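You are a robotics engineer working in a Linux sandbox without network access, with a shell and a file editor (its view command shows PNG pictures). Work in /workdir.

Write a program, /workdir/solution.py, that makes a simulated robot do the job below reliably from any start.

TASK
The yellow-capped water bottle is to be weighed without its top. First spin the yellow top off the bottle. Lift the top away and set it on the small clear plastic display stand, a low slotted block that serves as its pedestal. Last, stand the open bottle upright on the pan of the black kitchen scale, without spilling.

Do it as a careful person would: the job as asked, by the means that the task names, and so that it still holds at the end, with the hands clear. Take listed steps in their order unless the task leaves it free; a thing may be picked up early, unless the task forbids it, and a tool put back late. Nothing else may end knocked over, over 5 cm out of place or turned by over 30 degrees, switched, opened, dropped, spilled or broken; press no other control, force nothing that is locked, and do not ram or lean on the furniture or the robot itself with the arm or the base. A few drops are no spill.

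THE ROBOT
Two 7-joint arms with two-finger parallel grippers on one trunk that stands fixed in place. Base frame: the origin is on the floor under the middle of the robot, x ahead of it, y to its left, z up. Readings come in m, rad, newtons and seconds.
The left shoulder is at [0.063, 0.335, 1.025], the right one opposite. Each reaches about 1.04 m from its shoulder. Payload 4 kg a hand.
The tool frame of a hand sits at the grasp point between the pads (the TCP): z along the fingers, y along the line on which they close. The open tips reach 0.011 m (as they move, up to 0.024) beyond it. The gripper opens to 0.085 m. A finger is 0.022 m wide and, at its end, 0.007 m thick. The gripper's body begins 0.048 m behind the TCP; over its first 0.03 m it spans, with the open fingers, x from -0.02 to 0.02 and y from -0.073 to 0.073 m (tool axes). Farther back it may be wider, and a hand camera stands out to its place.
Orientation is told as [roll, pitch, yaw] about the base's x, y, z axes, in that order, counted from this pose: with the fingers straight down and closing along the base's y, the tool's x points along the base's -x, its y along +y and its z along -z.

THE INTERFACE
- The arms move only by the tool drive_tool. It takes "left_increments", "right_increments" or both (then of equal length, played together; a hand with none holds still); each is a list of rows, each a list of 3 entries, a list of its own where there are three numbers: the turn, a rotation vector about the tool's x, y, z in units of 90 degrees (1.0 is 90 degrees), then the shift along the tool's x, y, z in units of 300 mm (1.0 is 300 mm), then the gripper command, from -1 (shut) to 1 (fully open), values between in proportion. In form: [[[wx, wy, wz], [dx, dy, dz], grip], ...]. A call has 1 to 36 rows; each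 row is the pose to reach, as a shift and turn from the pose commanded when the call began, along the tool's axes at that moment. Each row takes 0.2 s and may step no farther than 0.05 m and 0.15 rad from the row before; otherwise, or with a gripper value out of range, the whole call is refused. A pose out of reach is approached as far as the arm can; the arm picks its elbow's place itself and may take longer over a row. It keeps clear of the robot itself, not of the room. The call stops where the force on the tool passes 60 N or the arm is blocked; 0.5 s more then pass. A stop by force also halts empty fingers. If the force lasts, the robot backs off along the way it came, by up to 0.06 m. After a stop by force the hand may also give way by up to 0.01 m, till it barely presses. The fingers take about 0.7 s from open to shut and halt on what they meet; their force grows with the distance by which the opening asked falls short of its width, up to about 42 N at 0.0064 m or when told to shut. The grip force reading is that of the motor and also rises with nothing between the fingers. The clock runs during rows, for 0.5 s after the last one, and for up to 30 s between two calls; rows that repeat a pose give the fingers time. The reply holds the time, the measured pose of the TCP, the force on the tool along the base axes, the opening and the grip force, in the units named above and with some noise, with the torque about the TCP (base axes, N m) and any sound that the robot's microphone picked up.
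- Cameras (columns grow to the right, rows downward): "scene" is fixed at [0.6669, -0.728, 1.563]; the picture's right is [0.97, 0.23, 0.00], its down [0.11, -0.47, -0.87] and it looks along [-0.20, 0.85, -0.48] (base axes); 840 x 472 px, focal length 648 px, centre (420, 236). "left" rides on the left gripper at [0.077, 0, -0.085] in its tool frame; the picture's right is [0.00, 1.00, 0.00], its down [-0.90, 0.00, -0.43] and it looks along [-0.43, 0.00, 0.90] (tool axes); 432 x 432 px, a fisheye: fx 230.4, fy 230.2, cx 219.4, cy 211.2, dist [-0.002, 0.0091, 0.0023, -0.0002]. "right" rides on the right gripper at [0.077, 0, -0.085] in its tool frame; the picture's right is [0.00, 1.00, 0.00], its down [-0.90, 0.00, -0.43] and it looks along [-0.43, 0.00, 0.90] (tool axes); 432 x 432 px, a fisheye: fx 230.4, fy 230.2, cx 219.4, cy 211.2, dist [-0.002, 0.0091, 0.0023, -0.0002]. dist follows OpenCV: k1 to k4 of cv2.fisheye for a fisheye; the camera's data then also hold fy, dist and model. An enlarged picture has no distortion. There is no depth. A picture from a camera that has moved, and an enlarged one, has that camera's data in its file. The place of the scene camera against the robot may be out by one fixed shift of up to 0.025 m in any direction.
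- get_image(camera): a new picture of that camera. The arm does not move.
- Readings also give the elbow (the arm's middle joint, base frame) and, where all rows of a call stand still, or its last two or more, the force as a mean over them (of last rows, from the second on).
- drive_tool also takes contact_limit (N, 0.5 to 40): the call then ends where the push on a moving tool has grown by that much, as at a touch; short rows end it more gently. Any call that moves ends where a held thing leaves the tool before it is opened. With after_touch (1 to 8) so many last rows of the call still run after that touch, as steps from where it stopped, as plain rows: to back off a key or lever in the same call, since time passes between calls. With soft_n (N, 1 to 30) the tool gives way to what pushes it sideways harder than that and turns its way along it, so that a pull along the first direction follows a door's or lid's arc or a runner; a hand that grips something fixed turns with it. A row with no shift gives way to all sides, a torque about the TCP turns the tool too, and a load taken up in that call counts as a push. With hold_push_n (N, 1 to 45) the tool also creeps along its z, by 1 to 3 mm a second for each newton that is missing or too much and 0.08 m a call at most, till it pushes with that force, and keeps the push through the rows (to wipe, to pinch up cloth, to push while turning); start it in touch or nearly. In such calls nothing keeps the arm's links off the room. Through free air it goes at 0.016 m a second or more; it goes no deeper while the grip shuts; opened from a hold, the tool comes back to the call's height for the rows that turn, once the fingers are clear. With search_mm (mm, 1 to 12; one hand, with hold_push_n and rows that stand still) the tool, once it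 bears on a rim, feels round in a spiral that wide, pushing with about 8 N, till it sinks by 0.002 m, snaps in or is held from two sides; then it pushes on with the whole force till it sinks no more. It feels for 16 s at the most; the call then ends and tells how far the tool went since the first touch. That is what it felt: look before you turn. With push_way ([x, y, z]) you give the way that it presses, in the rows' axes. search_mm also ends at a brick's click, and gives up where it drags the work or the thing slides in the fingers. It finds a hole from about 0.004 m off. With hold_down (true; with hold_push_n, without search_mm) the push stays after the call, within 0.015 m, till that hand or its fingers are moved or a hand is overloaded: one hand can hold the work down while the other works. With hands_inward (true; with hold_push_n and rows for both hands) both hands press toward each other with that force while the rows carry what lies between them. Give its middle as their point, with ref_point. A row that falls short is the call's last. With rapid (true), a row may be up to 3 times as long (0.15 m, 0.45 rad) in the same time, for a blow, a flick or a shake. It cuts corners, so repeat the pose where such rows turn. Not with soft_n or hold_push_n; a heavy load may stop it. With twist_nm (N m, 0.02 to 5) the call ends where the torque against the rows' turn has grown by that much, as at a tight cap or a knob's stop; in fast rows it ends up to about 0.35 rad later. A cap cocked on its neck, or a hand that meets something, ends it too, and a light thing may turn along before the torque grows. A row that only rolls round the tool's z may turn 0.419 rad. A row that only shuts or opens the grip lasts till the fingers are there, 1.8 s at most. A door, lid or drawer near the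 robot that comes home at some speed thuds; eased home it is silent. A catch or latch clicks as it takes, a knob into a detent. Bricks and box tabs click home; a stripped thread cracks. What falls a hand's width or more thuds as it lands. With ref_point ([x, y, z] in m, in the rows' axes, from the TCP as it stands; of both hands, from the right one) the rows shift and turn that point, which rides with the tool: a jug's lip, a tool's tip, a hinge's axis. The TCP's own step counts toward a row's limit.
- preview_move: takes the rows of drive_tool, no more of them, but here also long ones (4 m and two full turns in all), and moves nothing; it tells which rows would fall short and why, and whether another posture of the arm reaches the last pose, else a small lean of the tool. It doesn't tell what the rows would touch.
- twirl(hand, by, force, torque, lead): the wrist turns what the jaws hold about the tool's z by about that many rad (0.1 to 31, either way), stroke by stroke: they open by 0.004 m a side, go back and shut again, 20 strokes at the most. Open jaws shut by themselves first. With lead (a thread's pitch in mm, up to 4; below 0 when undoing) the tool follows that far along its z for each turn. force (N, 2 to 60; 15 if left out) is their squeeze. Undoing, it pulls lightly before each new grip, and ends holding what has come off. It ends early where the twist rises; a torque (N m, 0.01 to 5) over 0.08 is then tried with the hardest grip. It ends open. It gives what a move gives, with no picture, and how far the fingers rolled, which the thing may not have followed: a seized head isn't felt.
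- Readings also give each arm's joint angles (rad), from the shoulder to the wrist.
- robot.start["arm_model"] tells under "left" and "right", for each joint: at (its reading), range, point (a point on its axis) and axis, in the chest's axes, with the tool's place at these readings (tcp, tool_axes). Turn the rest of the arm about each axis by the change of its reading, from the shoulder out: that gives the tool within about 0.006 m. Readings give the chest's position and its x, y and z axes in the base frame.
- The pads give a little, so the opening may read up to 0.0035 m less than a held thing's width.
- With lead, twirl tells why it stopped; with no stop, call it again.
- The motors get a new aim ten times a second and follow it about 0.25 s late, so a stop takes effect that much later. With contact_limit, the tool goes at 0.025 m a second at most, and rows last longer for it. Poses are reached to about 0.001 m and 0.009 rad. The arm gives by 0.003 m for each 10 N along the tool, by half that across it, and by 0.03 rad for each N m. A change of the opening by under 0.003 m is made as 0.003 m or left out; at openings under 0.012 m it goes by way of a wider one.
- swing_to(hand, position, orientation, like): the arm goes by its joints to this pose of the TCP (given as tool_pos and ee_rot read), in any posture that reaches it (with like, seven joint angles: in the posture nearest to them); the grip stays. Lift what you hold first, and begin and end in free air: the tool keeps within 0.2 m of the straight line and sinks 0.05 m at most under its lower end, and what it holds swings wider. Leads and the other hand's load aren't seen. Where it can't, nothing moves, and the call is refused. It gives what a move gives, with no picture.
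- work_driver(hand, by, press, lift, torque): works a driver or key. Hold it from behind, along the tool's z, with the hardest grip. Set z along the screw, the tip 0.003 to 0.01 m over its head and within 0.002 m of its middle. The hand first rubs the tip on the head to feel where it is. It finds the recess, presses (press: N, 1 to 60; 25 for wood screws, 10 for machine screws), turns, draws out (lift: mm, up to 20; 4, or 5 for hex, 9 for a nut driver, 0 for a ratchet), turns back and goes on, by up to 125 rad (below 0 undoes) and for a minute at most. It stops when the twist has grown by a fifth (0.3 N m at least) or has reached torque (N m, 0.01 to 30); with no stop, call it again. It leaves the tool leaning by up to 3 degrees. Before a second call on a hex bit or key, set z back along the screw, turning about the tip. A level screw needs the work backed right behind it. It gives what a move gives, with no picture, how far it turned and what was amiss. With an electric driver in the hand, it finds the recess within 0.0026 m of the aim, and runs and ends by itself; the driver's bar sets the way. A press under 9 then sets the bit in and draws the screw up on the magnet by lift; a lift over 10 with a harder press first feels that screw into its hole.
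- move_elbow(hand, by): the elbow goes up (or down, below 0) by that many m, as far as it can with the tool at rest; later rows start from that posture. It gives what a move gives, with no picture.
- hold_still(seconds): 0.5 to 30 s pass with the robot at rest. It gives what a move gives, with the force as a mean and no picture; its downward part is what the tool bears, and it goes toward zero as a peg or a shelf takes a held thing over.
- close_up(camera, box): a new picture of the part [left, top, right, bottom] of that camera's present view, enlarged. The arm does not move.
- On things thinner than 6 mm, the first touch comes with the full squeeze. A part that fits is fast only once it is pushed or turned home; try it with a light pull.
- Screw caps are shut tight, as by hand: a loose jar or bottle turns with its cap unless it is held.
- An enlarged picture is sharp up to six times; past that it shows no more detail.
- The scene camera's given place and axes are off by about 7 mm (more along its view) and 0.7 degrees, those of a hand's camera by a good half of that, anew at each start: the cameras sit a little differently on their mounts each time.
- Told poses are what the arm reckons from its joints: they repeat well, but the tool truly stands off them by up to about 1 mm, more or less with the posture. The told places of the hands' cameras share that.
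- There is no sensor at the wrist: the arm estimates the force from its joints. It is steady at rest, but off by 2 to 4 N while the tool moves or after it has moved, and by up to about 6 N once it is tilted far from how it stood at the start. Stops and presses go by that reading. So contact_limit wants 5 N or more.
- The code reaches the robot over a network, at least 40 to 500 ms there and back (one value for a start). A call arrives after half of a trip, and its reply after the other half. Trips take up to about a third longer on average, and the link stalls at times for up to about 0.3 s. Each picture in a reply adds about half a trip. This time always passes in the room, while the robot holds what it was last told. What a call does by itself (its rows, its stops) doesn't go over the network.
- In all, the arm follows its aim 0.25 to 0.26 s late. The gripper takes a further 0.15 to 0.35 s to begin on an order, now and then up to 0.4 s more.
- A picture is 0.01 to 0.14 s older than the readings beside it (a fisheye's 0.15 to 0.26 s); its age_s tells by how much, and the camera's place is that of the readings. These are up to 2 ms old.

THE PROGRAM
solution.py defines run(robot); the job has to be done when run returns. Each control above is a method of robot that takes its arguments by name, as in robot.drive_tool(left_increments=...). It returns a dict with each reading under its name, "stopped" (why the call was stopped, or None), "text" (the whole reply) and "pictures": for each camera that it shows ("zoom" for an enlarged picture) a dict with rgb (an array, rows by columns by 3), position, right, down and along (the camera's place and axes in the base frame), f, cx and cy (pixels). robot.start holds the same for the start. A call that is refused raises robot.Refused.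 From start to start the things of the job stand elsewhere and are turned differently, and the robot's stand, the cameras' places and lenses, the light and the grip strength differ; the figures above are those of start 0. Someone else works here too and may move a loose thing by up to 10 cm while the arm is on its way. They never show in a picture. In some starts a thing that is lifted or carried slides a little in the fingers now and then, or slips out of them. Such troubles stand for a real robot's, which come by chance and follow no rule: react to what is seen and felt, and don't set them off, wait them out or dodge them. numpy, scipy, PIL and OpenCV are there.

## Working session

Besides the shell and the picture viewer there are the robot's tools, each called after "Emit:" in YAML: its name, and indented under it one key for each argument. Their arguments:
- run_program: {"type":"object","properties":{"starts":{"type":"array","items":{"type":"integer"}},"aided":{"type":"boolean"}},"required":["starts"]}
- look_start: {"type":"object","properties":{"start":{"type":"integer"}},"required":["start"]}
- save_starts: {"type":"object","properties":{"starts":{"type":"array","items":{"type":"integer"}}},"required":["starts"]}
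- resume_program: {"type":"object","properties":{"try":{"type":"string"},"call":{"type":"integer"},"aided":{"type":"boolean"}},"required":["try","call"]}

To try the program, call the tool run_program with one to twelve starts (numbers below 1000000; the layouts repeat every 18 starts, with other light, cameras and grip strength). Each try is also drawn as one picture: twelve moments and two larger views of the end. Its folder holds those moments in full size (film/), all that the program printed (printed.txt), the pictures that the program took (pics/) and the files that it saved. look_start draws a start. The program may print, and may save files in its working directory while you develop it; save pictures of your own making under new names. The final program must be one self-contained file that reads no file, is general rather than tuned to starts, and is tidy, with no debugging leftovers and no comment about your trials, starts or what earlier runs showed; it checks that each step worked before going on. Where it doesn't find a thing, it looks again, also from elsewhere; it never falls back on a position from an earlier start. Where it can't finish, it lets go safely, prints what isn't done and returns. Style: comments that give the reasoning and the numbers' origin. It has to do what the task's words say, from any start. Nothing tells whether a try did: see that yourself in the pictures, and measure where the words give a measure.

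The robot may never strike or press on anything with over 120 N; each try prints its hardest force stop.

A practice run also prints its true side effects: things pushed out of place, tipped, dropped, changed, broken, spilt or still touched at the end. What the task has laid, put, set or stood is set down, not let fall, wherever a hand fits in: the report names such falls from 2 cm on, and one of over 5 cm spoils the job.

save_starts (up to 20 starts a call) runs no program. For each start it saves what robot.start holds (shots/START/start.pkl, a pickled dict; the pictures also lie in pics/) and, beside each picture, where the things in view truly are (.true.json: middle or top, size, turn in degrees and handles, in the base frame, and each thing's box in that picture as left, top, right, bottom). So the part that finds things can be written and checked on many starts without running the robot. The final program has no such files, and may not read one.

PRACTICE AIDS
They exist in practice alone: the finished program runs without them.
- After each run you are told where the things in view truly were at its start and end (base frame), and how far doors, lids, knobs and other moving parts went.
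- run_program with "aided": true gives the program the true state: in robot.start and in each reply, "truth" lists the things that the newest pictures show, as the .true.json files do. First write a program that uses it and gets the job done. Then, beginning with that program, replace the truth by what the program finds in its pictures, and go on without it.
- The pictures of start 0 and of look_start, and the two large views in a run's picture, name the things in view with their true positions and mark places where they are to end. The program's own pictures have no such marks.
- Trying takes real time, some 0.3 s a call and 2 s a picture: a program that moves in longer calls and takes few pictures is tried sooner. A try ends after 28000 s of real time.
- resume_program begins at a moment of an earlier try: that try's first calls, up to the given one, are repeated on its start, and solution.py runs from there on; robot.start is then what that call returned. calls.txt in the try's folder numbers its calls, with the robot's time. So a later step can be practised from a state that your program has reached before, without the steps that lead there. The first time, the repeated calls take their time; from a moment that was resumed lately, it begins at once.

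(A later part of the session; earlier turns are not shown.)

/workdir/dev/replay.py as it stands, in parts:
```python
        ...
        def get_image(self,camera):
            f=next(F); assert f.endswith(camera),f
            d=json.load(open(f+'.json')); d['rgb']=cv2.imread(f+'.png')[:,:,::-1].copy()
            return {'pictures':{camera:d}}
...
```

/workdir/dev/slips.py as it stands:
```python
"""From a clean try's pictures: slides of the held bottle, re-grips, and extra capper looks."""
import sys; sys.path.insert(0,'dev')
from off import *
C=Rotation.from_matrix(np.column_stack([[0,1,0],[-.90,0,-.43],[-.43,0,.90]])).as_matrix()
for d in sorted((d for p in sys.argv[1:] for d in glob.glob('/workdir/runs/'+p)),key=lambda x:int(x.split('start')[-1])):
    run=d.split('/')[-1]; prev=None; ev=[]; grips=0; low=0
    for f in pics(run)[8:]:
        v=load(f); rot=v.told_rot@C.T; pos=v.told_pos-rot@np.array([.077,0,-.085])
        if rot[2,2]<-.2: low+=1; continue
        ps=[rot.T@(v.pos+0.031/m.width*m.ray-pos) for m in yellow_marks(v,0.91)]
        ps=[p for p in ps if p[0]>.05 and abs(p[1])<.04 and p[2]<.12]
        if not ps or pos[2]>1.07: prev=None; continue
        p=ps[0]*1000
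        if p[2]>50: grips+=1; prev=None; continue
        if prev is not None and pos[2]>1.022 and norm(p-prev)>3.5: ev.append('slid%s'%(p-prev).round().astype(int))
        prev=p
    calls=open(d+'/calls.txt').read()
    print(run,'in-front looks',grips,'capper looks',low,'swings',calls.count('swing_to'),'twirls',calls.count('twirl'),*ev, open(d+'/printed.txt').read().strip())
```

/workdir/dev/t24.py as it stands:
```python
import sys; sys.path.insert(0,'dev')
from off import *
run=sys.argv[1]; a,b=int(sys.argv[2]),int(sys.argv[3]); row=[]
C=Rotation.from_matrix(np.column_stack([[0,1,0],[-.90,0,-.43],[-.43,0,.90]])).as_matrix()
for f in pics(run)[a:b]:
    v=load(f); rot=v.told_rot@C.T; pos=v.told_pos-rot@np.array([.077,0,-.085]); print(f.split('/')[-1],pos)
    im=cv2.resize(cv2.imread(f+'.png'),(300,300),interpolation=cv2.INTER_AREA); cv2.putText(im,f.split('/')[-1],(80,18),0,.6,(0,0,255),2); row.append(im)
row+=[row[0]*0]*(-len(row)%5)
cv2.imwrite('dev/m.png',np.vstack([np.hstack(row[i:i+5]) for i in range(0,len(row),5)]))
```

```bash
cd /workdir && cp solution.py dev/final_033.py; OMP_NUM_THREADS=1 python3 dev/slips.py '033_*'; python3 dev/t24.py 033_start340 -15 100; for r in 030_start309 033_start345; do awk '{printf "%s:%s:%s ", $1,$2,substr($4,1,5)}' runs/$r/calls.txt | grep -o 'twirl.*' | cut -c1-520; done
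```

```text
033_start339 in-front looks 3 capper looks 8 swings 9 twirls 1 
033_start340 in-front looks 4 capper looks 11 swings 14 twirls 1 slid[-12   0   0] slid[-11   0 -10] slid[-11   0 -10] slid[-6  0 -3] slid[-4  0 -1] Stopped because the scale is nowhere to be seen. Not done: stand the bottle on the scale.
033_start341 in-front looks 4 capper looks 8 swings 9 twirls 1 slid[-7  0 -4] 
033_start342 in-front looks 3 capper looks 8 swings 9 twirls 1 
033_start343 in-front looks 3 capper looks 8 swings 9 twirls 1 
033_start344 in-front looks 3 capper looks 8 swings 9 twirls 1 
033_start345 in-front looks 3 capper looks 12 swings 11 twirls 1 
033_start346 in-front looks 3 capper looks 8 swings 9 twirls 1 
033_start347 in-front looks 4 capper looks 8 swings 9 twirls 1 slid[-17   0   1] 
033_start348 in-front looks 3 capper looks 10 swings 12 twirls 1 
033_start349 in-front looks 3 capper looks 9 swings 9 twirls 1 
033_start350 in-front looks 3 capper looks 8 swings 9 twirls 1 
111_left [ 0.503 -0.15   1.017]
112_right [ 0.45  -0.46   1.281]
113_left [ 0.503 -0.15   1.017]
116_left [ 0.504 -0.151  1.028]
118_left [ 0.581 -0.147  1.029]
120_left [ 0.664 -0.146  1.034]
123_left [ 0.726 -0.113  1.034]
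125_left [ 0.749 -0.038  1.034]
126_left [ 0.749 -0.038  1.034]
127_right [ 0.45  -0.46   1.281]
129_right [ 0.4  -0.3   1.26]
132_right [ 0.561 -0.1    1.229]
134_right [ 0.619 -0.3    1.24 ]
136_right [ 0.42  -0.021  1.229]
139_right [ 0.45  -0.461  1.279]
twirl 50:128.2:drive 51:131.7:drive 52:134.8:drive 53:134.9:get_i 54:137.7:drive 55:139.0:drive 56:140.0:drive 57:142.5:drive 58:142.7:get_i 59:144.5:drive 60:148.8:drive 61:153.2:swing 62:153.4:get_i 63:156.2:swing 64:156.3:get_i 65:158.8:drive 66:159.0:get_i 67:161.5:drive 68:163.3:drive 69:168.0:drive 70:170.6:drive 71:171.6:drive 72:173.7:drive 73:176.1:drive 74:178.1:drive 75:179.6:drive 76:179.7:get_i 77:183.3:drive 78:186.0:drive 79:187.2:drive 80:188.9:drive 81:191.4:drive 82:191.6:get_i 83:196.5:drive 84:1
twirl 50:134.8:drive 51:138.3:drive 52:141.4:drive 53:141.6:get_i 54:145.1:drive 55:146.2:drive 56:148.9:drive 57:149.2:get_i 58:150.8:drive 59:155.0:drive 60:159.5:swing 61:159.7:get_i 62:162.4:swing 63:162.6:get_i 64:165.2:drive 65:165.3:get_i 66:167.9:drive 67:169.9:drive 68:174.6:drive 69:177.1:drive 70:178.2:drive 71:179.7:drive 72:182.2:drive 73:184.3:drive 74:185.8:drive 75:186.2:get_i 76:189.8:drive 77:192.7:drive 78:194.0:drive 79:195.7:drive 80:198.2:drive 81:198.4:get_i 82:203.4:drive 83:203.7:get_i 84:2
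```

View /workdir/dev/m.png

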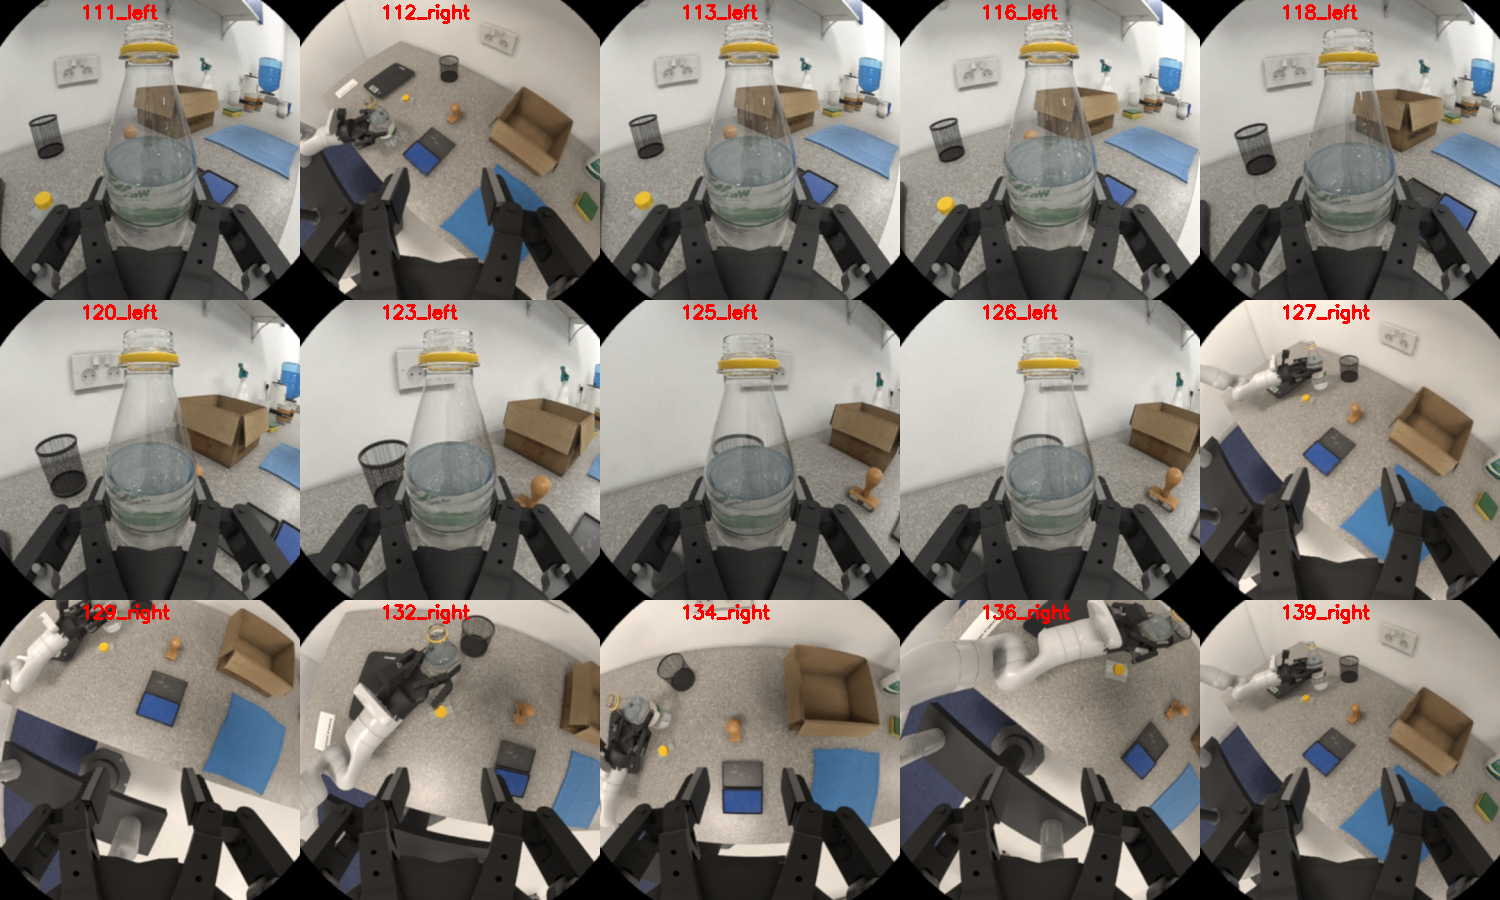

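```bash
cd /workdir && cat > solution.py <<'EOF'
def run(robot):
    print(robot.start["text"][-900:], robot.start["stopped"])
    r = robot.get_image(camera="right"); r = robot.get_image(camera="scene")
EOF
```

```text
(no output)
```

Emit:
resume_program:
  try: "033_start345"
  call: 54

```text
start 345: the program ran to its end; ended at 146 s after 2 calls; force stops 0; side effects: bottle is still touched; picture: runs/034_start345/film.png
truly, at the start (base frame, m): water bottle middle [0.484, -0.121, 1.016], turned 64.0 degrees; lid middle [0.484, -0.121, 1.12], turned 64.0 degrees; slotted display stand middle [0.446, 0.133, 0.917], turned 172.0 degrees; kitchen scale pan top [0.743, 0.13, 0.928], turned -90.0 degrees; ink pad middle [0.558, -0.28, 0.918], turned -90.0 degrees; index card middle [0.52, 0.32, 0.911], turned 180.0 degrees; kitchen scale tare button middle [0.639, 0.075, 0.929], slid to -0.0 (shut 0.0, open 0.002)
truly, at the end (base frame, m): water bottle middle [0.448, -0.171, 1.018], turned 90.0 degrees; lid middle [0.437, 0.132, 0.93], turned -54.0 degrees; slotted display stand middle [0.446, 0.133, 0.917], turned 172.0 degrees; kitchen scale pan top [0.743, 0.13, 0.928], turned -90.0 degrees; ink pad middle [0.558, -0.28, 0.918], turned -90.0 degrees; kitchen scale tare button middle [0.639, 0.075, 0.929], slid to -0.0 (shut 0.0, open 0.002); index card middle [0.52, 0.32, 0.911], turned 180.0 degrees; top left service counter drawer middle [0.625, 0.121, 0.778], slid to 0.0 (shut 0.0, open 0.475); kitchen scale middle [0.725, 0.13, 0.919], turned -90.0 degrees; rubber stamp middle [0.747, -0.26, 0.949], turned 180.0 degrees; second left service counter drawer middle [0.625, 0.121, 0.634], slid to 0.0 (shut 0.0, open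 0.475); pen pot middle [0.878, -0.09, 0.959], turned -90.0 degrees
truly, parts that move: kitchen scale tare button slides from 0 (shut) to 2 (open) mm: -0 at the start, -0 to -0 on the way, -0 at the end; socket switch turns from -7 (shut) to 7 (open) degrees: -7 at the start, -7 to -7 on the way, -7 at the end; top left service counter drawer slides from 0 (shut) to 475 (open) mm: 0 at the start, 0 to 0 on the way, 0 at the end; second left service counter drawer slides from 0 (shut) to 475 (open) mm: 0 at the start, 0 to 0 on the way, 0 at the end
time_s: 145.1
left_tool_pos: [0.4482, -0.1707, 1.0176]
left_ee_rot: [0.019, 1.543, 2.391]
left_ft_force: [0.6, -0.2, -0.9]
left_wrist_torque: [0.2, 0.66, -0.19]
left_width: 0.058
left_gripper_force: 46.9
left_joint angles: [0.887, 0.752, -0.211, 2.248, -0.276, -1.435, 0.178]
left_elbow: [0.2459, 0.111, 1.333]
right_tool_pos: [0.4461, 0.1328, 0.9716]
right_ee_rot: [0.005, 0.0, 3.002]
right_ft_force: [-0.9, 0.0, 0.3]
right_wrist_torque: [-0.02, 0.05, 0.13]
right_width: 0.0
right_gripper_force: 34.4
right_joint angles: [0.763, 0.789, -0.271, 0.939, 0.195, 1.44, -1.122]
right_elbow: [0.279, -0.128, 1.322]
right joints allow a turn about the tool's z of: [2.094, -4.538]
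chest position: [0.0001, -0.0002, 1.0248]
chest axes: [[1.0, 0.0, -0.0001], [0.0, 1.0, 0.0], [0.0001, 0.0, 1.0]]
stopped in row 10 (right hand): the held thing left the tool; the commanded pose is now the measured one stopped in row 10 (right hand): the held thing left the tool; the commanded pose is now the measured one
```

Emit:
resume_program:
  try: "030_start309"
  call: 54

```text
start 309: the program ran to its end; ended at 138 s after 2 calls; force stops 0; side effects: bottle is still touched; picture: runs/035_start309/film.png
truly, at the start (base frame, m): water bottle middle [0.484, -0.121, 1.016], turned 64.0 degrees; lid middle [0.484, -0.121, 1.12], turned 64.0 degrees; slotted display stand middle [0.446, 0.133, 0.917], turned 172.0 degrees; kitchen scale pan top [0.743, 0.13, 0.928], turned -90.0 degrees; ink pad middle [0.558, -0.28, 0.918], turned -90.0 degrees; index card middle [0.52, 0.32, 0.911], turned 180.0 degrees; kitchen scale tare button middle [0.639, 0.075, 0.929], slid to -0.0 (shut 0.0, open 0.002)
truly, at the end (base frame, m): water bottle middle [0.448, -0.173, 1.017], turned 85.0 degrees; lid middle [0.449, 0.136, 0.93], turned -53.0 degrees; slotted display stand middle [0.446, 0.133, 0.917], turned 172.0 degrees; kitchen scale pan top [0.743, 0.13, 0.928], turned -90.0 degrees; ink pad middle [0.558, -0.28, 0.918], turned -90.0 degrees; kitchen scale tare button middle [0.639, 0.075, 0.929], slid to -0.0 (shut 0.0, open 0.002); index card middle [0.52, 0.32, 0.911], turned 180.0 degrees; kitchen scale middle [0.725, 0.13, 0.919], turned -90.0 degrees; top left service counter drawer middle [0.625, 0.121, 0.778], slid to 0.0 (shut 0.0, open 0.475); rubber stamp middle [0.747, -0.26, 0.949], turned 180.0 degrees; second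 left service counter drawer middle [0.625, 0.121, 0.634], slid to 0.0 (shut 0.0, open 0.475); pen pot middle [0.878, -0.09, 0.959], turned -90.0 degrees
truly, parts that move: kitchen scale tare button slides from 0 (shut) to 2 (open) mm: -0 at the start, -0 to -0 on the way, -0 at the end; top left service counter drawer slides from 0 (shut) to 475 (open) mm: 0 at the start, 0 to 0 on the way, 0 at the end; second left service counter drawer slides from 0 (shut) to 475 (open) mm: 0 at the start, 0 to 0 on the way, 0 at the end
.7
left_tool_pos: [0.4469, -0.1711, 1.0163]
left_ee_rot: [0.033, 1.541, 2.405]
left_ft_force: [-2.9, -0.9, -5.8]
left_wrist_torque: [-0.21, -0.46, 0.16]
left_width: 0.0592
left_gripper_force: 46.8
left_joint angles: [0.89, 0.754, -0.209, 2.248, -0.279, -1.436, 0.178]
left_elbow: [0.245, 0.1098, 1.332]
right_tool_pos: [0.447, 0.1307, 1.0163]
right_ee_rot: [-0.031, 0.022, 2.997]
right_ft_force: [0.1, -0.3, -1.3]
right_wrist_torque: [-0.06, -0.02, 0.25]
right_width: 0.0
right_gripper_force: 36.8
right_joint angles: [0.752, 0.737, -0.291, 0.901, 0.201, 1.491, -1.126]
right_elbow: [0.269, -0.1419, 1.3379]
right joints allow a turn about the tool's z of: [2.094, -4.538]
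chest position: [0.0001, 0.0001, 1.0247]
chest axes: [[1.0, 0.0, -0.0001], [0.0, 1.0, 0.0], [0.0001, 0.0, 1.0]]
heard: thud
stopped in row 8 (right hand): the held thing left the tool; the commanded pose is now the measured one stopped in row 8 (right hand): the held thing left the tool; the commanded pose is now the measured one
```

```bash
cd /workdir && cp dev/final_033.py solution.py; ls runs | tail -3; ls runs/034*/pics runs/035*/pics | tail -20
```

```text
033_start350
034_start345
035_start309
runs/034_start345/pics:
069_right.json
069_right.png
070_scene.json
070_scene.png

runs/035_start309/pics:
069_right.json
069_right.png
070_scene.json
070_scene.png
```

```bash
cd /workdir; ls; wc -l src/*.py solution.py; cat dev/build.sh; cat dev/sub.py
```

```text
dev
pics
runs
shots
solution.py
src
start0
   270 src/a_head.py
   380 src/b_vision.py
   193 src/c_plan.py
   666 src/d_job.py
  1509 solution.py
  3018 total
#!/bin/sh
cd /workdir
cat src/a_head.py src/b_vision.py src/c_plan.py src/d_job.py > solution.py
[ "$1" = final ] || cat dev/wrap.py >> solution.py
python3 -c "import ast;ast.parse(open('solution.py').read())" && wc -l solution.py
def sub(f,*pairs):
    s=open(f).read()
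    for a,b in pairs:
        assert s.count(a)==1,a
        s=s.replace(a,b)
    open(f,'w').write(s)
```

```bash
cd /workdir; cat src/a_head.py; cat src/d_job.py
```

```text
"""Unscrew the water bottle's cap, set it on the clear stand, stand the bottle on the scale.

Both hand cameras first map the counter. One hand (the holder) takes the bottle from the side,
stands it where the other hand (the capper) reaches its top from above, and keeps hold of it.
The capper spins the cap off and sets it on the stand's ridges. Last, the holder carries the
open bottle, upright and low, to the pan. All numbers are in m, rad and N, in the base frame.
"""
from collections import namedtuple
from itertools import combinations

import cv2
import numpy as np
from scipy import ndimage, optimize, sparse
from scipy.spatial import KDTree
from scipy.spatial.distance import cdist
from scipy.spatial.transform import Rotation

# The things' own sizes. Heights count from what the thing stands on.
BOTTLE_RADIUS = 0.032
CAP_DIAMETER = 0.032
RING_DIAMETER = 0.030           # the yellow seal ring, which stays on the neck
CAP_HEIGHT = 0.013
CAP_TOP = 0.216                 # of the shut bottle
MARK_SHUT = 0.2065              # middle of all that is yellow on the shut bottle: cap and seal ring
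MARK_OPEN = 0.199               # middle of the ring
GRIP_HEIGHT = 0.105             # top of the label: straight wall, above the centre of weight
STAND_SIZE = (0.062, 0.050)     # its plate; two ridges, 0.015 across together, run the long way
STAND_PLATE = 0.003
STAND_TOP = 0.014
SCALE_SIZE = (0.220, 0.170)
SCALE_TOP = 0.018
PAN_SHIFT = 0.018               # from the scale's middle to the pan's, away from the display
DISPLAY_SHIFT = 0.083           # from the scale's middle to its display and tare key

# The hand. Its tips move forward as they close: 0.011 past the TCP when open, 0.024 when shut.
FULL_WIDTH = 0.085
CAP_WIDTH = 0.055               # opening that leaves 0.01 of air on each side of the cap
TIP_SHUT = 0.024
CAP_BEYOND = 0.018              # a held cap's middle past the TCP: the tips end 0.002 above its rim
CAMERA_OUT = 0.077
SLIGHT_LEAN = 0.15              # a cap set down at this tilt has its high edge only 0.005 up

# Lookouts (x, y, z, yaw, lean, camera away from the robot), told for the left arm. The tips stay
# above the bottle even where a swing sinks by its 0.05.
NEAR_LOOKOUT = (0.42, 0.16, 1.24, 0.0, 0.0, False)
SIDE_LOOKOUT = (0.40, 0.30, 1.26, -0.35, 0.4, True)
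FAR_LOOKOUTS = [(0.56, 0.10, 1.23, -0.25, 0.4, True), (0.62, 0.30, 1.24, 0.0, 0.5, True),
                (0.42, 0.02, 1.23, -0.7, 0.2, True)]
REST = (0.45, 0.46, 1.28, -0.7, 0.9, True)      # out of the other arm's way, watching the work

# The holder's way to the bottle, as (how far short of its axis, height over its foot). It begins
# high enough for a swing, and ends with the axis 0.004 past the TCP, in the middle of the pads.
WAY_IN = [(0.13, 0.36), (0.13, 0.31), (0.105, 0.24), (0.085, 0.17), (0.075, GRIP_HEIGHT),
          (0.025, GRIP_HEIGHT), (0.004, GRIP_HEIGHT)]
ABOVE, CLEAR, IN_FRONT = 1, 2, 4    # its steps: over all things, over the neck, level with the grip
CARRY_GAP = 0.012               # under the carried bottle: too little for a slip to topple it
FAR_SLIDE = 0.01                # then the pads near the bottle's shoulder, or it leans by 0.1
CAP_TRAVEL = 0.255              # height of the carried cap: 0.03 over the neck and the holder

UP = np.array([0.0, 0.0, 1.0])
FINGERS_DOWN = np.diag([-1.0, 1.0, -1.0])       # the tool's axes at roll, pitch, yaw = 0
TRUNK = np.array([[0.03, 0.0, z, 0.09] for z in (0.9, 1.0, 1.1, 1.2, 1.3)])    # balls that cover it


class Trouble(Exception):
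    """A step did not work out."""


class Slipped(Trouble):
    """What a hand held is no longer in it."""


# ------------------------------------------------------------------------------------ geometry

def norm(v):
    return float(np.linalg.norm(v))


def wrap(angle):
    return (angle + np.pi) % (2 * np.pi) - np.pi


def heading(angle):
    return np.array([np.cos(angle), np.sin(angle), 0.0])


def at_height(point, z):
    return np.array([point[0], point[1], z])


def turned(vector):
    return Rotation.from_rotvec(vector).as_matrix()


def turn_between(first, second):
    """The turn from one set of axes to another, as a vector along the first."""
    return Rotation.from_matrix(first.T @ second).as_rotvec()


def level_hand(yaw):
    """Tool axes with the fingers along yaw and the camera on top.

    The fingers dip by 0.03: exactly level, the roll and yaw readings can't be told apart.
    """
    return np.column_stack([UP, np.cross(heading(yaw), UP), heading(yaw)]) @ turned([0, -0.03, 0])


def hanging_hand(camera_yaw, lean=0.0, lean_yaw=0.0):
    """Tool axes with the fingers down and the camera toward camera_yaw, leant toward lean_yaw."""
    upright = np.column_stack([heading(camera_yaw), np.cross(heading(camera_yaw), UP), -UP])
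    return turned(lean * np.cross(heading(lean_yaw), UP)) @ upright


def lean_of(rot):
    return float(np.arccos(np.clip(-rot[2, 2], -1, 1)))


def line(start, end, step, turn):
    """Poses (place, axes) on the straight way from start to end, without the start."""
    spin = turn_between(start[1], end[1])
    count = int(np.ceil(max(norm(end[0] - start[0]) / step, norm(spin) / turn, 1)))
    return [(start[0] + (end[0] - start[0]) * k / count, start[1] @ turned(spin * k / count))
            for k in range(1, count + 1)]


def clearance(first, second):
    """The least gap between two sets of balls, each a row (x, y, z, radius)."""
    if not len(first) or not len(second):
        return np.inf
    return float((cdist(first[:, :3], second[:, :3]) - first[:, 3:] - second[:, 3]).min())


def bottle_balls(foot):
    """Balls that cover a bottle: its straight wall, then the shoulder and neck."""
    return np.array([[foot[0], foot[1], foot[2] + z, radius] for z, radius in (
        (0.015, 0.038), (0.05, 0.038), (0.085, 0.038), (0.12, 0.038), (0.155, 0.035),
        (0.185, 0.024), (0.208, 0.021))])


class Arm:
    """An arm's latest readings, and a model of its postures with the elbow up."""

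    def __init__(self, name, start):
        model = start["arm_model"][name]
        points = np.array(model["point"] + [model["tcp"]]) @ np.array(start["chest axes"])
        points += start["chest position"]
        self.name = name
        self.side = 1 if name == "left" else -1
        self.shoulder = points[1]
        self.upper, self.fore, self.hand = (norm(points[k + 2] - points[k]) for k in (1, 3, 5))
        self.stretch = self.upper + self.fore + self.hand
        self.limits = np.array(model["range"])
        self.asked_width = FULL_WIDTH
        self.mount_error = np.zeros(6)
        self.read(start)

    def read(self, reply):
        self.pos = np.array(reply[self.name + "_tool_pos"])
        self.rot = Rotation.from_euler("xyz", reply[self.name + "_ee_rot"]).as_matrix()
        self.rot = self.rot @ FINGERS_DOWN
        self.elbow = np.array(reply[self.name + "_elbow"])
        self.width = reply[self.name + "_width"]
        self.roll = self.side * reply[self.name + "_joint angles"][6]   # about the tool's z

    @property
    def pose(self):
        return self.pos, self.rot

    @property
    def camera_yaw(self):
        """Of a hanging hand, leant or not."""
        return np.arctan2(self.rot[1, 0] + self.rot[0, 1], self.rot[0, 0] - self.rot[1, 1])

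    def is_at(self, pos, rot):
        return norm(self.pos - pos) < 0.005 and norm(turn_between(self.rot, rot)) < 0.05

    def bearing(self, point):
        return np.arctan2(point[1] - self.shoulder[1], point[0] - self.shoulder[0])

    def distance(self, point):
        return norm(point[:2] - self.shoulder[:2])

    def posture(self, pos, rot):
        """The joint angles and the elbow's place for a pose; None if it is near a joint's end."""
        span = pos - self.hand * rot[:, 2] - self.shoulder
        cosine = (span @ span - self.upper ** 2 - self.fore ** 2) / (2 * self.upper * self.fore)
        bend = np.arccos(np.clip(cosine, -1, 1))
        if bend < 0.35:         # nearer to straight, the elbow races for a small step of the tool
            return None
        yaw = np.arctan2(span[1], span[0])
        pitch = np.arctan2(norm(span[:2]), span[2]) - np.arctan2(
            self.fore * np.sin(bend), self.upper + self.fore * np.cos(bend))
        across = np.cross(UP, heading(yaw))
        along = np.sin(pitch + bend) * heading(yaw) + np.cos(pitch + bend) * UP
        # The wrist's joints are z-y-z angles from the forearm; a level hand bends it upward.
        wrist = np.array([np.cross(across, along), across, along]) @ rot * [-1, -1, 1]
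        way = -1 if rot[2, 2] > -0.1 or wrist[0, 2] < 0 else 1
        angles = np.array([-self.side * yaw, pitch, 0.0, bend,
                           self.side * np.arctan2(way * wrist[1, 2], way * wrist[0, 2]),
                           way * np.arccos(np.clip(wrist[2, 2], -1, 1)),
                           self.side * np.arctan2(way * wrist[2, 1], -way * wrist[2, 0])])
        if np.any(angles < self.limits[:, 0] + 0.07) or np.any(angles > self.limits[:, 1] - 0.07):
            return None
        elbow = self.shoulder + self.upper * (np.sin(pitch) * heading(yaw) + np.cos(pitch) * UP)
        return angles, elbow

    def balls(self, pos, rot, elbow, width):
        """Balls that cover the arm; the hand's sizes are those told for the robot, rounded up."""
        wrist = pos - self.hand * rot[:, 2]
        share = np.linspace(0.2, 1, 5)[:, None]
        links = np.vstack([self.shoulder + share * (elbow - self.shoulder),
                           elbow + share * (wrist - elbow)])
        parts = [[0, 0, z, 0.05] for z in (-0.25, -0.19, -0.135, -0.085)]
        parts += [[CAMERA_OUT, 0, -0.095, 0.032], [-0.045, 0, -0.11, 0.028]]
        for way in (1, -1):
            parts += [[0.055, way * 0.025, -0.16, 0.035], [0, way * 0.035, -0.05, 0.03],
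                      [0, way * (width / 2 + 0.02), -0.033, 0.026],
                      [0, way * (width / 2 + 0.006), -0.012, 0.018],
                      [0, way * (width / 2 + 0.004), 0.009, 0.018]]
        parts = np.array(parts)
        return np.vstack([np.column_stack([links, np.full(len(links), 0.055)]),
                          np.column_stack([pos + parts[:, :3] @ rot.T, parts[:, 3]])])

    def balls_now(self):
        return self.balls(self.pos, self.rot, self.elbow, self.width)

    def balls_along(self, poses, width):
        """The balls at all of these poses together; None if one of them is out of reach."""
        found = []
        for pose in poses:
            posture = self.posture(*pose)
            if posture is None:
                return None
            found.append(self.balls(*pose, posture[1], width))
        return np.vstack(found)

    def least_slant(self, point):
        """How far a level hand at point must turn from the line to its shoulder.

        The folded elbow keeps the wrist 0.245 from the shoulder; 0.28 leaves a margin.
        """
        reach = self.distance(point)
        cosine = (reach ** 2 + self.hand ** 2 - 0.28 ** 2) / (2 * reach * self.hand)
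        return np.arccos(np.clip(cosine, -1, 1))

    def slanted(self, point, slant):
        """Level tool axes at point; the slant swings the wrist away from the robot's middle."""
        least = self.least_slant(point)
        return level_hand(self.bearing(point) - self.side * (max(slant, least) if least else slant))

    def slant(self, point):
        """The slant that the level hand has now."""
        return self.side * wrap(self.bearing(point) - np.arctan2(self.rot[1, 2], self.rot[0, 2]))

    def over(self, point, camera_yaw, least_lean=0.0):
        """The pose that has a held cap's middle at point, leant no more than it takes to reach."""
        for lean in np.arange(least_lean, 1.15, 0.02):
            rot = hanging_hand(camera_yaw, lean, self.bearing(point))
            pos = point - CAP_BEYOND * rot[:, 2]
            if self.posture(pos + 0.015 * UP, rot):
                return pos, rot
        raise Trouble(f"the {self.name} hand does not reach down to {point.round(2)}")

    def lookout(self, x, y, z, yaw, lean, camera_out):
        """A lookout's pose, mirrored for the right arm."""
        yaw *= self.side
        return (np.array([x, y * self.side, z]),
                hanging_hand(yaw if camera_out else yaw + np.pi, lean, yaw))



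# ----------------------------------------------------------------------------------- the robot

class Hands:
    """Checked moves and looks of both arms."""

    def __init__(self, robot):
        self.robot = robot
        self.arms = [Arm(name, robot.start) for name in ("left", "right")]

    def call(self, control, **arguments):
        """Run a control and take over its readings; gives why it stopped, or None."""
        try:
            reply = getattr(self.robot, control)(**arguments)
        except self.robot.Refused as refusal:
            raise Trouble(f"{control} was refused: {refusal}") from refusal
        for arm in self.arms:
            arm.read(reply)
        return reply["stopped"]

    def drive(self, arm, poses, **options):
        grip = 2 * arm.asked_width / FULL_WIDTH - 1
        for first in range(0, len(poses), 36):
            rows = [[(turn_between(arm.rot, rot) / (np.pi / 2)).tolist(),
                     (arm.rot.T @ (pos - arm.pos) / 0.3).tolist(), grip]
                    for pos, rot in poses[first:first + 36]]
            stopped = self.call("drive_tool", **{arm.name + "_increments": rows}, **options)
            if stopped:
                return stopped
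        return None

    def move(self, arm, pos, rot=None, step=0.04, **options):
        """Go straight to a pose. The last row is repeated, so a picture after it is at rest."""
        goal = (pos, arm.rot if rot is None else rot)
        for _ in range(2):
            stopped = self.drive(arm, line(arm.pose, goal, step, 0.12) + [goal], **options)
            if arm.is_at(*goal):
                return
        raise Trouble(f"the {arm.name} hand did not get to {pos.round(2)}: {stopped}")

    def swing(self, arm, pos, rot):
        """Go by the joints to a high pose, in the posture with the elbow up."""
        posture = arm.posture(pos, rot)
        if posture is None:
            raise Trouble(f"the {arm.name} hand does not reach {pos.round(2)}")
        angles = Rotation.from_matrix(rot @ FINGERS_DOWN).as_euler("xyz")
        stopped = self.call("swing_to", hand=arm.name, position=pos.tolist(),
                            orientation=angles.tolist(), like=posture[0].tolist())
        if not arm.is_at(pos, rot):
            raise Trouble(f"the {arm.name} hand did not swing to {pos.round(2)}: {stopped}")

    def grip(self, arm, width):
        arm.asked_width = width
        self.drive(arm, [arm.pose])

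    def touch_down(self, arm, z, within):
        """Lower the tool till it bears on something; tells whether that was near the height z.

        6 N is just over the force reading's error. A stop too high is tried again from a little
        above, since the reading alone can cause one.
< truncated lines 331-612 >
            stopped = self.drive(arm, part + part[-1:])
            self.foot = arm.pos + arm.rot @ in_hand
            self.slant = arm.slant(self.foot)
            self.check_bottle()
            if norm(arm.pos - part[-1][0]) > CARRY_GAP:
                raise Trouble(f"the bottle could not be carried on: {stopped}")
            in_hand = arm.rot.T @ (self.foot - arm.pos)
            self.slide = norm(in_hand - seated)
            bare = self.heights()[self.counter.grid.index(self.foot)] == 0
            if self.slide > FAR_SLIDE and (bare or number == 0):
                return

    def set_down(self):
        """Lower the bottle by touch. It hangs on if that comes at the wrong height.

        One that has slid far may stand already and give no touch; it is not lifted so again.
        """
        arm = self.holder
        support = self.support(self.foot)
        touched = self.touch_down(arm, arm.pos[2] - self.foot[2] + support[2], within=0.007)
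        if touched or self.slide > FAR_SLIDE:
            self.foot, self.hanging = support, False
        else:
            self.move(arm, arm.pos + CARRY_GAP * UP, step=0.01)

    def bring_bottle(self, goal, slant, to_pan=False):
        """Stand the bottle at goal, still held. If it slides or slips out, take it anew."""
        for _ in range(15):
            if not self.hanging and norm((goal - self.foot)[:2]) < 0.015 and (
                    to_pan or abs(slant - self.slant) < 0.1):
                return
            try:
                self.carry(goal, slant)
                if to_pan and self.scale_has_moved():
                    goal = pan_of(self.scale)
                    slant = self.counter.best_hold(self.holder, goal)[1]
                else:
                    self.set_down()
            except Slipped:
                self.let_go()
        raise Trouble("the bottle could not be stood where it should")

    def weigh(self):
        """Stand the bottle on the pan, let go, and see that it stands there by itself."""
        self.scale_has_moved()
        for _ in range(3):
            pan = pan_of(self.scale)
            self.bring_bottle(pan, self.counter.best_hold(self.holder, pan)[1], to_pan=True)
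            self.let_go()
            self.scale_has_moved()
            place = self.sight_mark()
            if place is None:
                break
            self.foot = self.support(place)
            if norm((place - pan_of(self.scale))[:2]) < 0.03:
                self.clear_holder()
                return
        raise Trouble("the bottle is not seen upright on the pan")

    def clear_holder(self):
        arm = self.holder
        if arm.asked_width == 0:
            self.let_go()
        if arm.pos[2] < self.foot[2] + WAY_IN[CLEAR][1]:
            self.move(arm, *way_in(self.foot, arm.rot)[CLEAR])

    # The capper

    def holds_cap(self):
        return self.capper.asked_width == 0 and self.capper.width > 0.008

    def rest_capper(self):
        arm = self.capper
        high = self.counter.z + CAP_TRAVEL
        if arm.pos[2] < high:
            self.move(arm, *arm.over(at_height(arm.pos + CAP_BEYOND * arm.rot[:, 2], high),
                                     arm.camera_yaw), step=0.025)
        self.move(arm, *arm.lookout(*REST))

    def make_way(self, poses):
        """Carry the bottle aside if it or its holder is where the capper has to go."""
        way = swept(self.capper, poses)
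        if clearance(self.holder_balls(), way) < 0.005:
            self.rest_capper()
            self.bring_bottle(*self.counter.best_spot(self.holder, self.foot, self.heights(),
                                                      way)[1:])
        if clearance(self.holder_balls(), way) < -0.01:     # the balls are about that generous
            raise Trouble("the bottle could not be taken out of the other hand's way")

    def holder_balls(self):
        return np.vstack([self.holder.balls_now(), bottle_balls(self.foot)])

    def get_cap(self):
        """Get the cap into the capper's fingers: off the neck, or from where it has fallen."""
        for _ in range(6):
            if self.holds_cap():
                return
            self.seat_bottle()
            if not self.opened or self.cap_on_neck():
                self.uncap()
            else:
                self.fetch_cap()
        raise Trouble("the cap could not be taken")

    def cap_on_neck(self):
        """Whether the cap has fallen back on the neck: loose, it stands 0.004 higher than shut."""
        view = self.look(self.holder)
        for mark in yellow_marks(view, self.counter.z):
            reach = norm((self.foot - view.pos)[:2]) / norm(mark.ray[:2])
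            top = view.pos + reach * (mark.ray + mark.height / 2 * UP) - self.foot
            if norm(top[:2]) < 0.02 and top[2] > CAP_TOP + 0.002:
                return True
        return False

    def uncap(self):
        """One go at spinning the cap off the held bottle and lifting it clear of the neck."""
        arm, z = self.capper, self.counter.z
        bearing = arm.bearing(self.foot)
        self.grip(arm, FULL_WIDTH)
        # Looks from opposite sides cancel the camera's errors. The second side is the one from
        # which the wrist has the most room to turn the cap loose.
        places = []
        for yaw in (bearing + 1.3, bearing - 1.3):
            self.move(arm, self.foot + (CAP_TOP + 0.05) * UP, hanging_hand(yaw))
            places += [place for place, _ in caps_at(self.look(arm), z + MARK_SHUT, z)
                       if norm((place - self.foot)[:2]) < 0.03]
        if len(places) != 2:
            return
        self.foot = at_height(np.mean(places, axis=0), z)
        # The grip on a cap 0.013 high wants a better height than pictures give: touch its top.
        self.grip(arm, 0.0)
        self.move(arm, self.foot + (CAP_TOP + 0.045) * UP)
        touched = self.touch_down(arm, z + CAP_TOP + TIP_SHUT, within=0.014)
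        top = at_height(self.foot, arm.pos[2] - TIP_SHUT)
        self.move(arm, arm.pos + 0.008 * UP)
        self.grip(arm, CAP_WIDTH)
        grasp = (top + (CAP_BEYOND - CAP_HEIGHT / 2) * UP, arm.rot)
        if touched and not self.drive(arm, line(arm.pose, grasp, 0.005, 1), contact_limit=10):
            if not self.opened:
                self.counter.z = self.foot[2] = top[2] - CAP_TOP
            if not (self.opened and self.cap_lifts()):
                self.spin_off()
        self.move(arm, at_height(arm.pos, self.counter.z + CAP_TRAVEL + CAP_BEYOND), step=0.005,
                  contact_limit=15)
        # The wrist may be wound up by over half a turn: the next move must not go the short way.
        unwound = arm.rot @ turned([0, 0, -0.9 * arm.roll])
        self.drive(arm, line(arm.pose, (arm.pos, unwound), 1, 0.2))
        self.cap_lean = 0.0

    def cap_lifts(self):
        """Pull lightly at a cap that has fallen back on the neck: it may have caught the thread."""
        arm = self.capper
        self.grip(arm, 0.0)
        pos, rot = arm.pose
        if not self.drive(arm, line(arm.pose, (pos + 0.02 * UP, rot), 0.003, 1), contact_limit=6):
            return True
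        self.move(arm, pos, rot, step=0.003)
        self.grip(arm, CAP_WIDTH)
        return False

    def spin_off(self):
        """The thread's pitch is 3 mm, and 15 rad is more than it takes to run out."""
        arm = self.capper
        self.call("twirl", hand=arm.name, by=-15, force=30, torque=2.0, lead=-3)
        if arm.width < 0.037:           # the jaws end open unless the cap has come off
            arm.asked_width, self.opened, self.mark = 0.0, True, MARK_OPEN

    def look_down(self, point, camera_yaw):
        """Look with the capper's camera straight above point."""
        arm = self.capper
        pose = arm.over(at_height(point - CAMERA_OUT * heading(camera_yaw),
                                  self.counter.z + CAP_TRAVEL), camera_yaw)
        self.make_way([pose])
        self.move(arm, *pose)
        return self.look_past_bottle(arm)

    def sight_cap(self):
        """Find the loose cap; gives its middle, and the way of its axis if it is on its edge."""
        arm, z = self.capper, self.counter.z
        self.rest_capper()
        cap = self.seek(arm, lambda views: find_cap(views, z + CAP_HEIGHT, z), "the cap")
        self.counter.bare &= self.counter.grid.distances(cap) > 0.02
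        view = self.look_down(cap, arm.bearing(cap))
        axis = None
        for place, mark in caps_at(view, cap[2], z):
            if norm(place - cap) < 0.04:
                cap = place
                if mark.roundness < 0.7:        # on its edge it is 0.4 as wide as long
                    axis = np.arctan2(mark.narrow_way[1], mark.narrow_way[0])
        return self.support(cap) + CAP_HEIGHT / 2 * UP, axis

    def fetch_cap(self):
        """One go at picking the cap up from where it lies, or at tipping it flat first."""
        arm = self.capper
        self.grip(arm, CAP_WIDTH)
        cap, axis = self.sight_cap()
        high, (pos, rot) = way = (self.counter.way_to_cap(arm, cap) if axis is None else
                                  way_down(arm, cap, axis, self.counter.z))
        self.make_way(way)
        halfway = line(*way, 0.14, 1)[0]
        self.move(arm, *high)
        self.move(arm, *halfway, step=0.025)
        # From there on the hand may meet other things. Then its tips feel what the cap lies on.
        self.drive(arm, line(arm.pose, (pos + 0.025 * UP, rot), 0.005, 0.1), contact_limit=8)
        if self.touch_down(arm, pos[2], within=0.02):
            if axis is None:
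                self.pinch_cap(STAND_PLATE * (norm(cap - self.stand[0]) < 0.07))
            else:
                self.tip_cap(cap, axis)
        self.move(arm, *halfway, step=0.015)
        self.move(arm, *high, step=0.03)

    def pinch_cap(self, step):
        """Close on the cap, with the tips 0.002 over a step beside it: they come 0.003 forward."""
        arm = self.capper
        self.move(arm, arm.pos + (step + 0.005) * UP)
        self.grip(arm, 0.0)
        self.cap_lean = lean_of(arm.rot)
        if abs(arm.width - CAP_DIAMETER) > 0.005:
            self.grip(arm, CAP_WIDTH)

    def tip_cap(self, cap, axis):
        """With the cap on its edge between the fingers, push its upper half to the freer side."""
        arm = self.capper
        yaw = max(axis, axis + np.pi, key=lambda each: self.counter.bare_share(
            cap, each, (0.025, 0.035, 0.045)))
        # The pad has 0.021 to go to the cap, which tips once its top has moved by about 0.013.
        # The pad rises as the cap's face does, by half of that, or its friction would hold it down.
        self.move(arm, arm.pos + 0.012 * UP, step=0.01)
        push = 0.045 * (heading(yaw) + 0.5 * UP)
        self.drive(arm, line(arm.pose, (arm.pos + push, arm.rot), 0.005, 1), contact_limit=8)

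    def set_cap(self):
        """Set the cap on the stand's ridges by touch, and see that it has stayed there."""
        arm = self.capper
        for attempt in range(8):
            self.get_cap()
            high, (pos, rot) = way = way_to_stand(arm, self.stand, self.counter.z, self.cap_lean)
            self.make_way(way)
            self.move(arm, *high, step=0.03)
            if not self.holds_cap() or self.stand_has_moved():
                continue
            self.move(arm, pos + 0.022 * UP, rot, step=0.025)
            # Beside the stand it would touch 0.014 lower. If the stand is seen in place again, it
            # is the cap that has slid in the fingers, so more is allowed.
            released = self.holds_cap() and self.touch_down(arm, pos[2], min(
                0.009 + 0.003 * attempt, 0.015))
            if released:
                self.grip(arm, CAP_WIDTH)
            self.move(arm, pos + 0.02 * UP, step=0.008)
            self.move(arm, *high, step=0.03)
            if released and self.cap_sits():
                self.rest_capper()
                return
        raise Trouble("the cap could not be set on the stand")

    def cap_sits(self):
        """Whether the cap's middle is over the ridges. Glare can hide it from one look."""
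        arm, z = self.capper, self.counter.z
        for second_look in (False, True):
            view = (self.look_down(self.stand[0], arm.camera_yaw) if second_look else
                    self.look_past_bottle(arm))
            for cap, _ in caps_at(view, z + STAND_TOP + CAP_HEIGHT / 2, z):
                # Found in the same picture, the stand shares the camera's errors with the cap.
                view.hide([np.append(cap, 0.019)])
                stand = find_stand([view], Grid.around(cap, 0.07, 0.0015), z, cap) or self.stand
                along, across = along_across(cap[:2], *stand)
                if abs(along) < 0.02 and abs(across) < 0.006:
                    return True
        return False

    # The end

    def check_end(self):
        """See that the cap is still on the stand, from elsewhere if the holder hides it."""
        arm, z = self.capper, self.counter.z
        seat = at_height(self.stand[0], z + STAND_TOP + CAP_HEIGHT / 2)

        def find(views):
            return next((cap for view in views for cap, _ in caps_at(view, seat[2], z)
                         if norm(cap - seat) < 0.025), None)

        self.to_do = ["set the cap on the stand"]
        if find([self.look(arm)]) is None:
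            self.seek(arm, find, "the cap on the stand")

    def give_up(self):
        """Set down what the hands hold, and take them clear."""
        for step in (self.put_cap_aside, self.rest_capper, self.put_bottle_down):
            try:
                step()
            except Trouble as trouble:
                print(f"While letting go, {trouble}.")

    def put_cap_aside(self):
        if not self.holds_cap():
            return
        arm, z = self.capper, self.counter.z
        spots = self.counter.bare_spots(self.heights(), at_height(arm.pos, z))
        for spot in (spot for spot in spots if 0.35 < arm.distance(spot) < 0.6):
            high, (pos, rot) = way = way_down(arm, spot + CAP_HEIGHT / 2 * UP,
                                              arm.bearing(spot) + np.pi / 2, z, self.cap_lean)
            if clearance(self.holder_balls(), swept(arm, way)) > 0.02:
                self.rest_capper()
                self.move(arm, *high)
                self.move(arm, pos + 0.03 * UP, rot, step=0.025)
                self.touch_down(arm, pos[2], within=0.015)
                self.grip(arm, CAP_WIDTH)
                return

    def put_bottle_down(self):
        if self.holds_bottle():
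            self.touch_down(self.holder, self.counter.z + GRIP_HEIGHT, within=0.04)
        self.clear_holder()


def run(robot):
    job = Job(robot)
    try:
        job.work()
    except Trouble as trouble:
        if job.counter:
            job.give_up()
        print(f"Stopped because {trouble}. Not done: {'; '.join(job.to_do)}.")
```

```bash
cd /workdir; sed -n 55,200p src/d_job.py
```

```text
    def touch_down(self, arm, z, within):
        """Lower the tool till it bears on something; tells whether that was near the height z.

        6 N is just over the force reading's error. A stop too high is tried again from a little
        above, since the reading alone can cause one.
        """
        for _ in range(3):
            poses = line(arm.pose, (at_height(arm.pos, z - within - 0.005), arm.rot), 0.004, 1)
            touched = self.drive(arm, poses, contact_limit=6)
            if arm.pos[2] < z + within:
                return bool(touched) and arm.pos[2] > z - within
            self.move(arm, arm.pos + 0.004 * UP)
        return False

    def look(self, arm):
        picture = self.robot.get_image(camera=arm.name)["pictures"][arm.name]
        return View(picture, arm, np.vstack([each.balls_now() for each in self.arms]))


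# ------------------------------------------------------------------------------------- the job

class Job(Hands):
    """The steps of the job, and what is known about its things."""

    def __init__(self, robot):
        super().__init__(robot)
        self.holder, self.capper = self.arms
        self.counter = self.stand = self.scale = None
        self.foot = None            # where the bottle's foot is
        self.mark = MARK_SHUT       # how far its yellow part is seen above that
        self.opened = False
        self.hanging = False        # whether it is off the counter
        self.slide = 0.0            # how far it has moved in the fingers since it was lifted
        self.slant = 0.0            # of the holder
        self.cap_lean = 0.0         # of the capper when it took the cap
        self.to_do = ["unscrew the cap", "set the cap on the stand",
                      "stand the bottle on the scale"]

    def work(self):
        self.survey()
        self.share_out()
        self.take_bottle()
        self.bring_bottle(*self.work_spot(self.holder, self.capper)[1:])
        self.get_cap()
        del self.to_do[0]
        self.set_cap()
        del self.to_do[0]
        self.weigh()
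        self.check_end()

    # Finding things

    def survey(self):
        """Map the counter from above, with more lookouts for as long as a thing is missing.

        Their different tilts tell a camera's error along its view from the counter's height.
        """
        views = []
        for lookout in (NEAR_LOOKOUT, SIDE_LOOKOUT):
            for arm in self.arms:
                self.swing(arm, *arm.lookout(*lookout))
            views += [self.look(arm) for arm in self.arms]
        for lookout in FAR_LOOKOUTS:
            for arm in self.arms:
                for each in (lookout, REST):
                    self.swing(arm, *arm.lookout(*each))
                    views.append(self.look(arm))
            z = rough_height(views)
            pairs = match_speckles(views, z)
            if not pairs:
                continue
            z, sure = calibrate(self.arms, views, pairs, z)
            cap = find_cap(views, z + MARK_SHUT, z)
            if cap is None:
                continue
            self.foot = at_height(cap, z)
            for view in views:
                view.hide(bottle_balls(self.foot))
            self.stand, self.scale = find_stand(views, Grid.ahead(0.002), z), find_scale(views, z)
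            if self.stand and self.scale:
                self.counter = Counter(views, z, sure, self.foot, self.scale)
                return
        raise Trouble("the bottle, the stand and the scale were not all found")

    def look_past_bottle(self, arm):
        view = self.look(arm)
        view.hide(bottle_balls(self.foot))
        return view

    def seek(self, arm, find, what):
        """Look from one lookout after another with a raised hand, till find(views) succeeds."""
        views = []
        for lookout in [SIDE_LOOKOUT] + FAR_LOOKOUTS + [REST]:
            pose = arm.lookout(*lookout)
            other = self.capper if arm is self.holder else self.holder
            if clearance(arm.balls_along([pose], FULL_WIDTH), other.balls_now()) < 0.05:
                continue
            self.swing(arm, *pose)
            views.append(self.look(arm))
            found = find(views) if len(views) > 1 else None
            if found is not None:
                return found
        raise Trouble(f"{what} is nowhere to be seen")

    def sight_mark(self):
        """The place of the bottle's yellow part as the holder sees it, or None.

        Seen from well above, its known height gives the range; from the side, its width does.
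        """
        view, z = self.look(self.holder), self.counter.z
        expected = self.foot + self.mark * UP
        if view.pos[2] < expected[2] + 0.08:
            diameter = RING_DIAMETER if self.opened else CAP_DIAMETER
            places = [view.pos + diameter / mark.width * mark.ray for mark in yellow_marks(view, z)]
        elif self.opened:
            return find_ring([view], expected)
        else:
            places = [place for place, _ in caps_at(view, expected[2], z)]
        places = [place for place in places
                  if abs(place[2] - expected[2]) < 0.06 and norm(place - expected) < 0.2]
        return min(places, key=lambda place: norm(place - expected), default=None)

    def seek_bottle(self):
        """Find the standing bottle anew, with the holder raised over it."""
        arm, expected = self.holder, self.foot + self.mark * UP

        def find(views):
            if self.opened:
                return find_ring(views, expected)
            return find_cap(views, expected[2], self.counter.z)

        self.move(arm, at_height(arm.pos, self.foot[2] + WAY_IN[0][1]))
        self.foot = self.support(self.seek(arm, find, "the standing bottle"))

    def stand_has_moved(self):
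        """Look for the stand. One view can confirm its place; it takes three to change it."""
        arm, z = self.capper, self.counter.z
        # It can have been moved by 0.1, and reaches 0.04 from its middle.
        near = Grid.around(self.stand[0], 0.16, 0.0015)

        def in_place(stand):
            return (stand is not None and norm((stand[0] - self.stand[0])[:2]) < 0.007
                    and np.cos(2 * (stand[1] - self.stand[1])) > 0.9)

        pose, view = arm.pose, self.look_past_bottle(arm)
```

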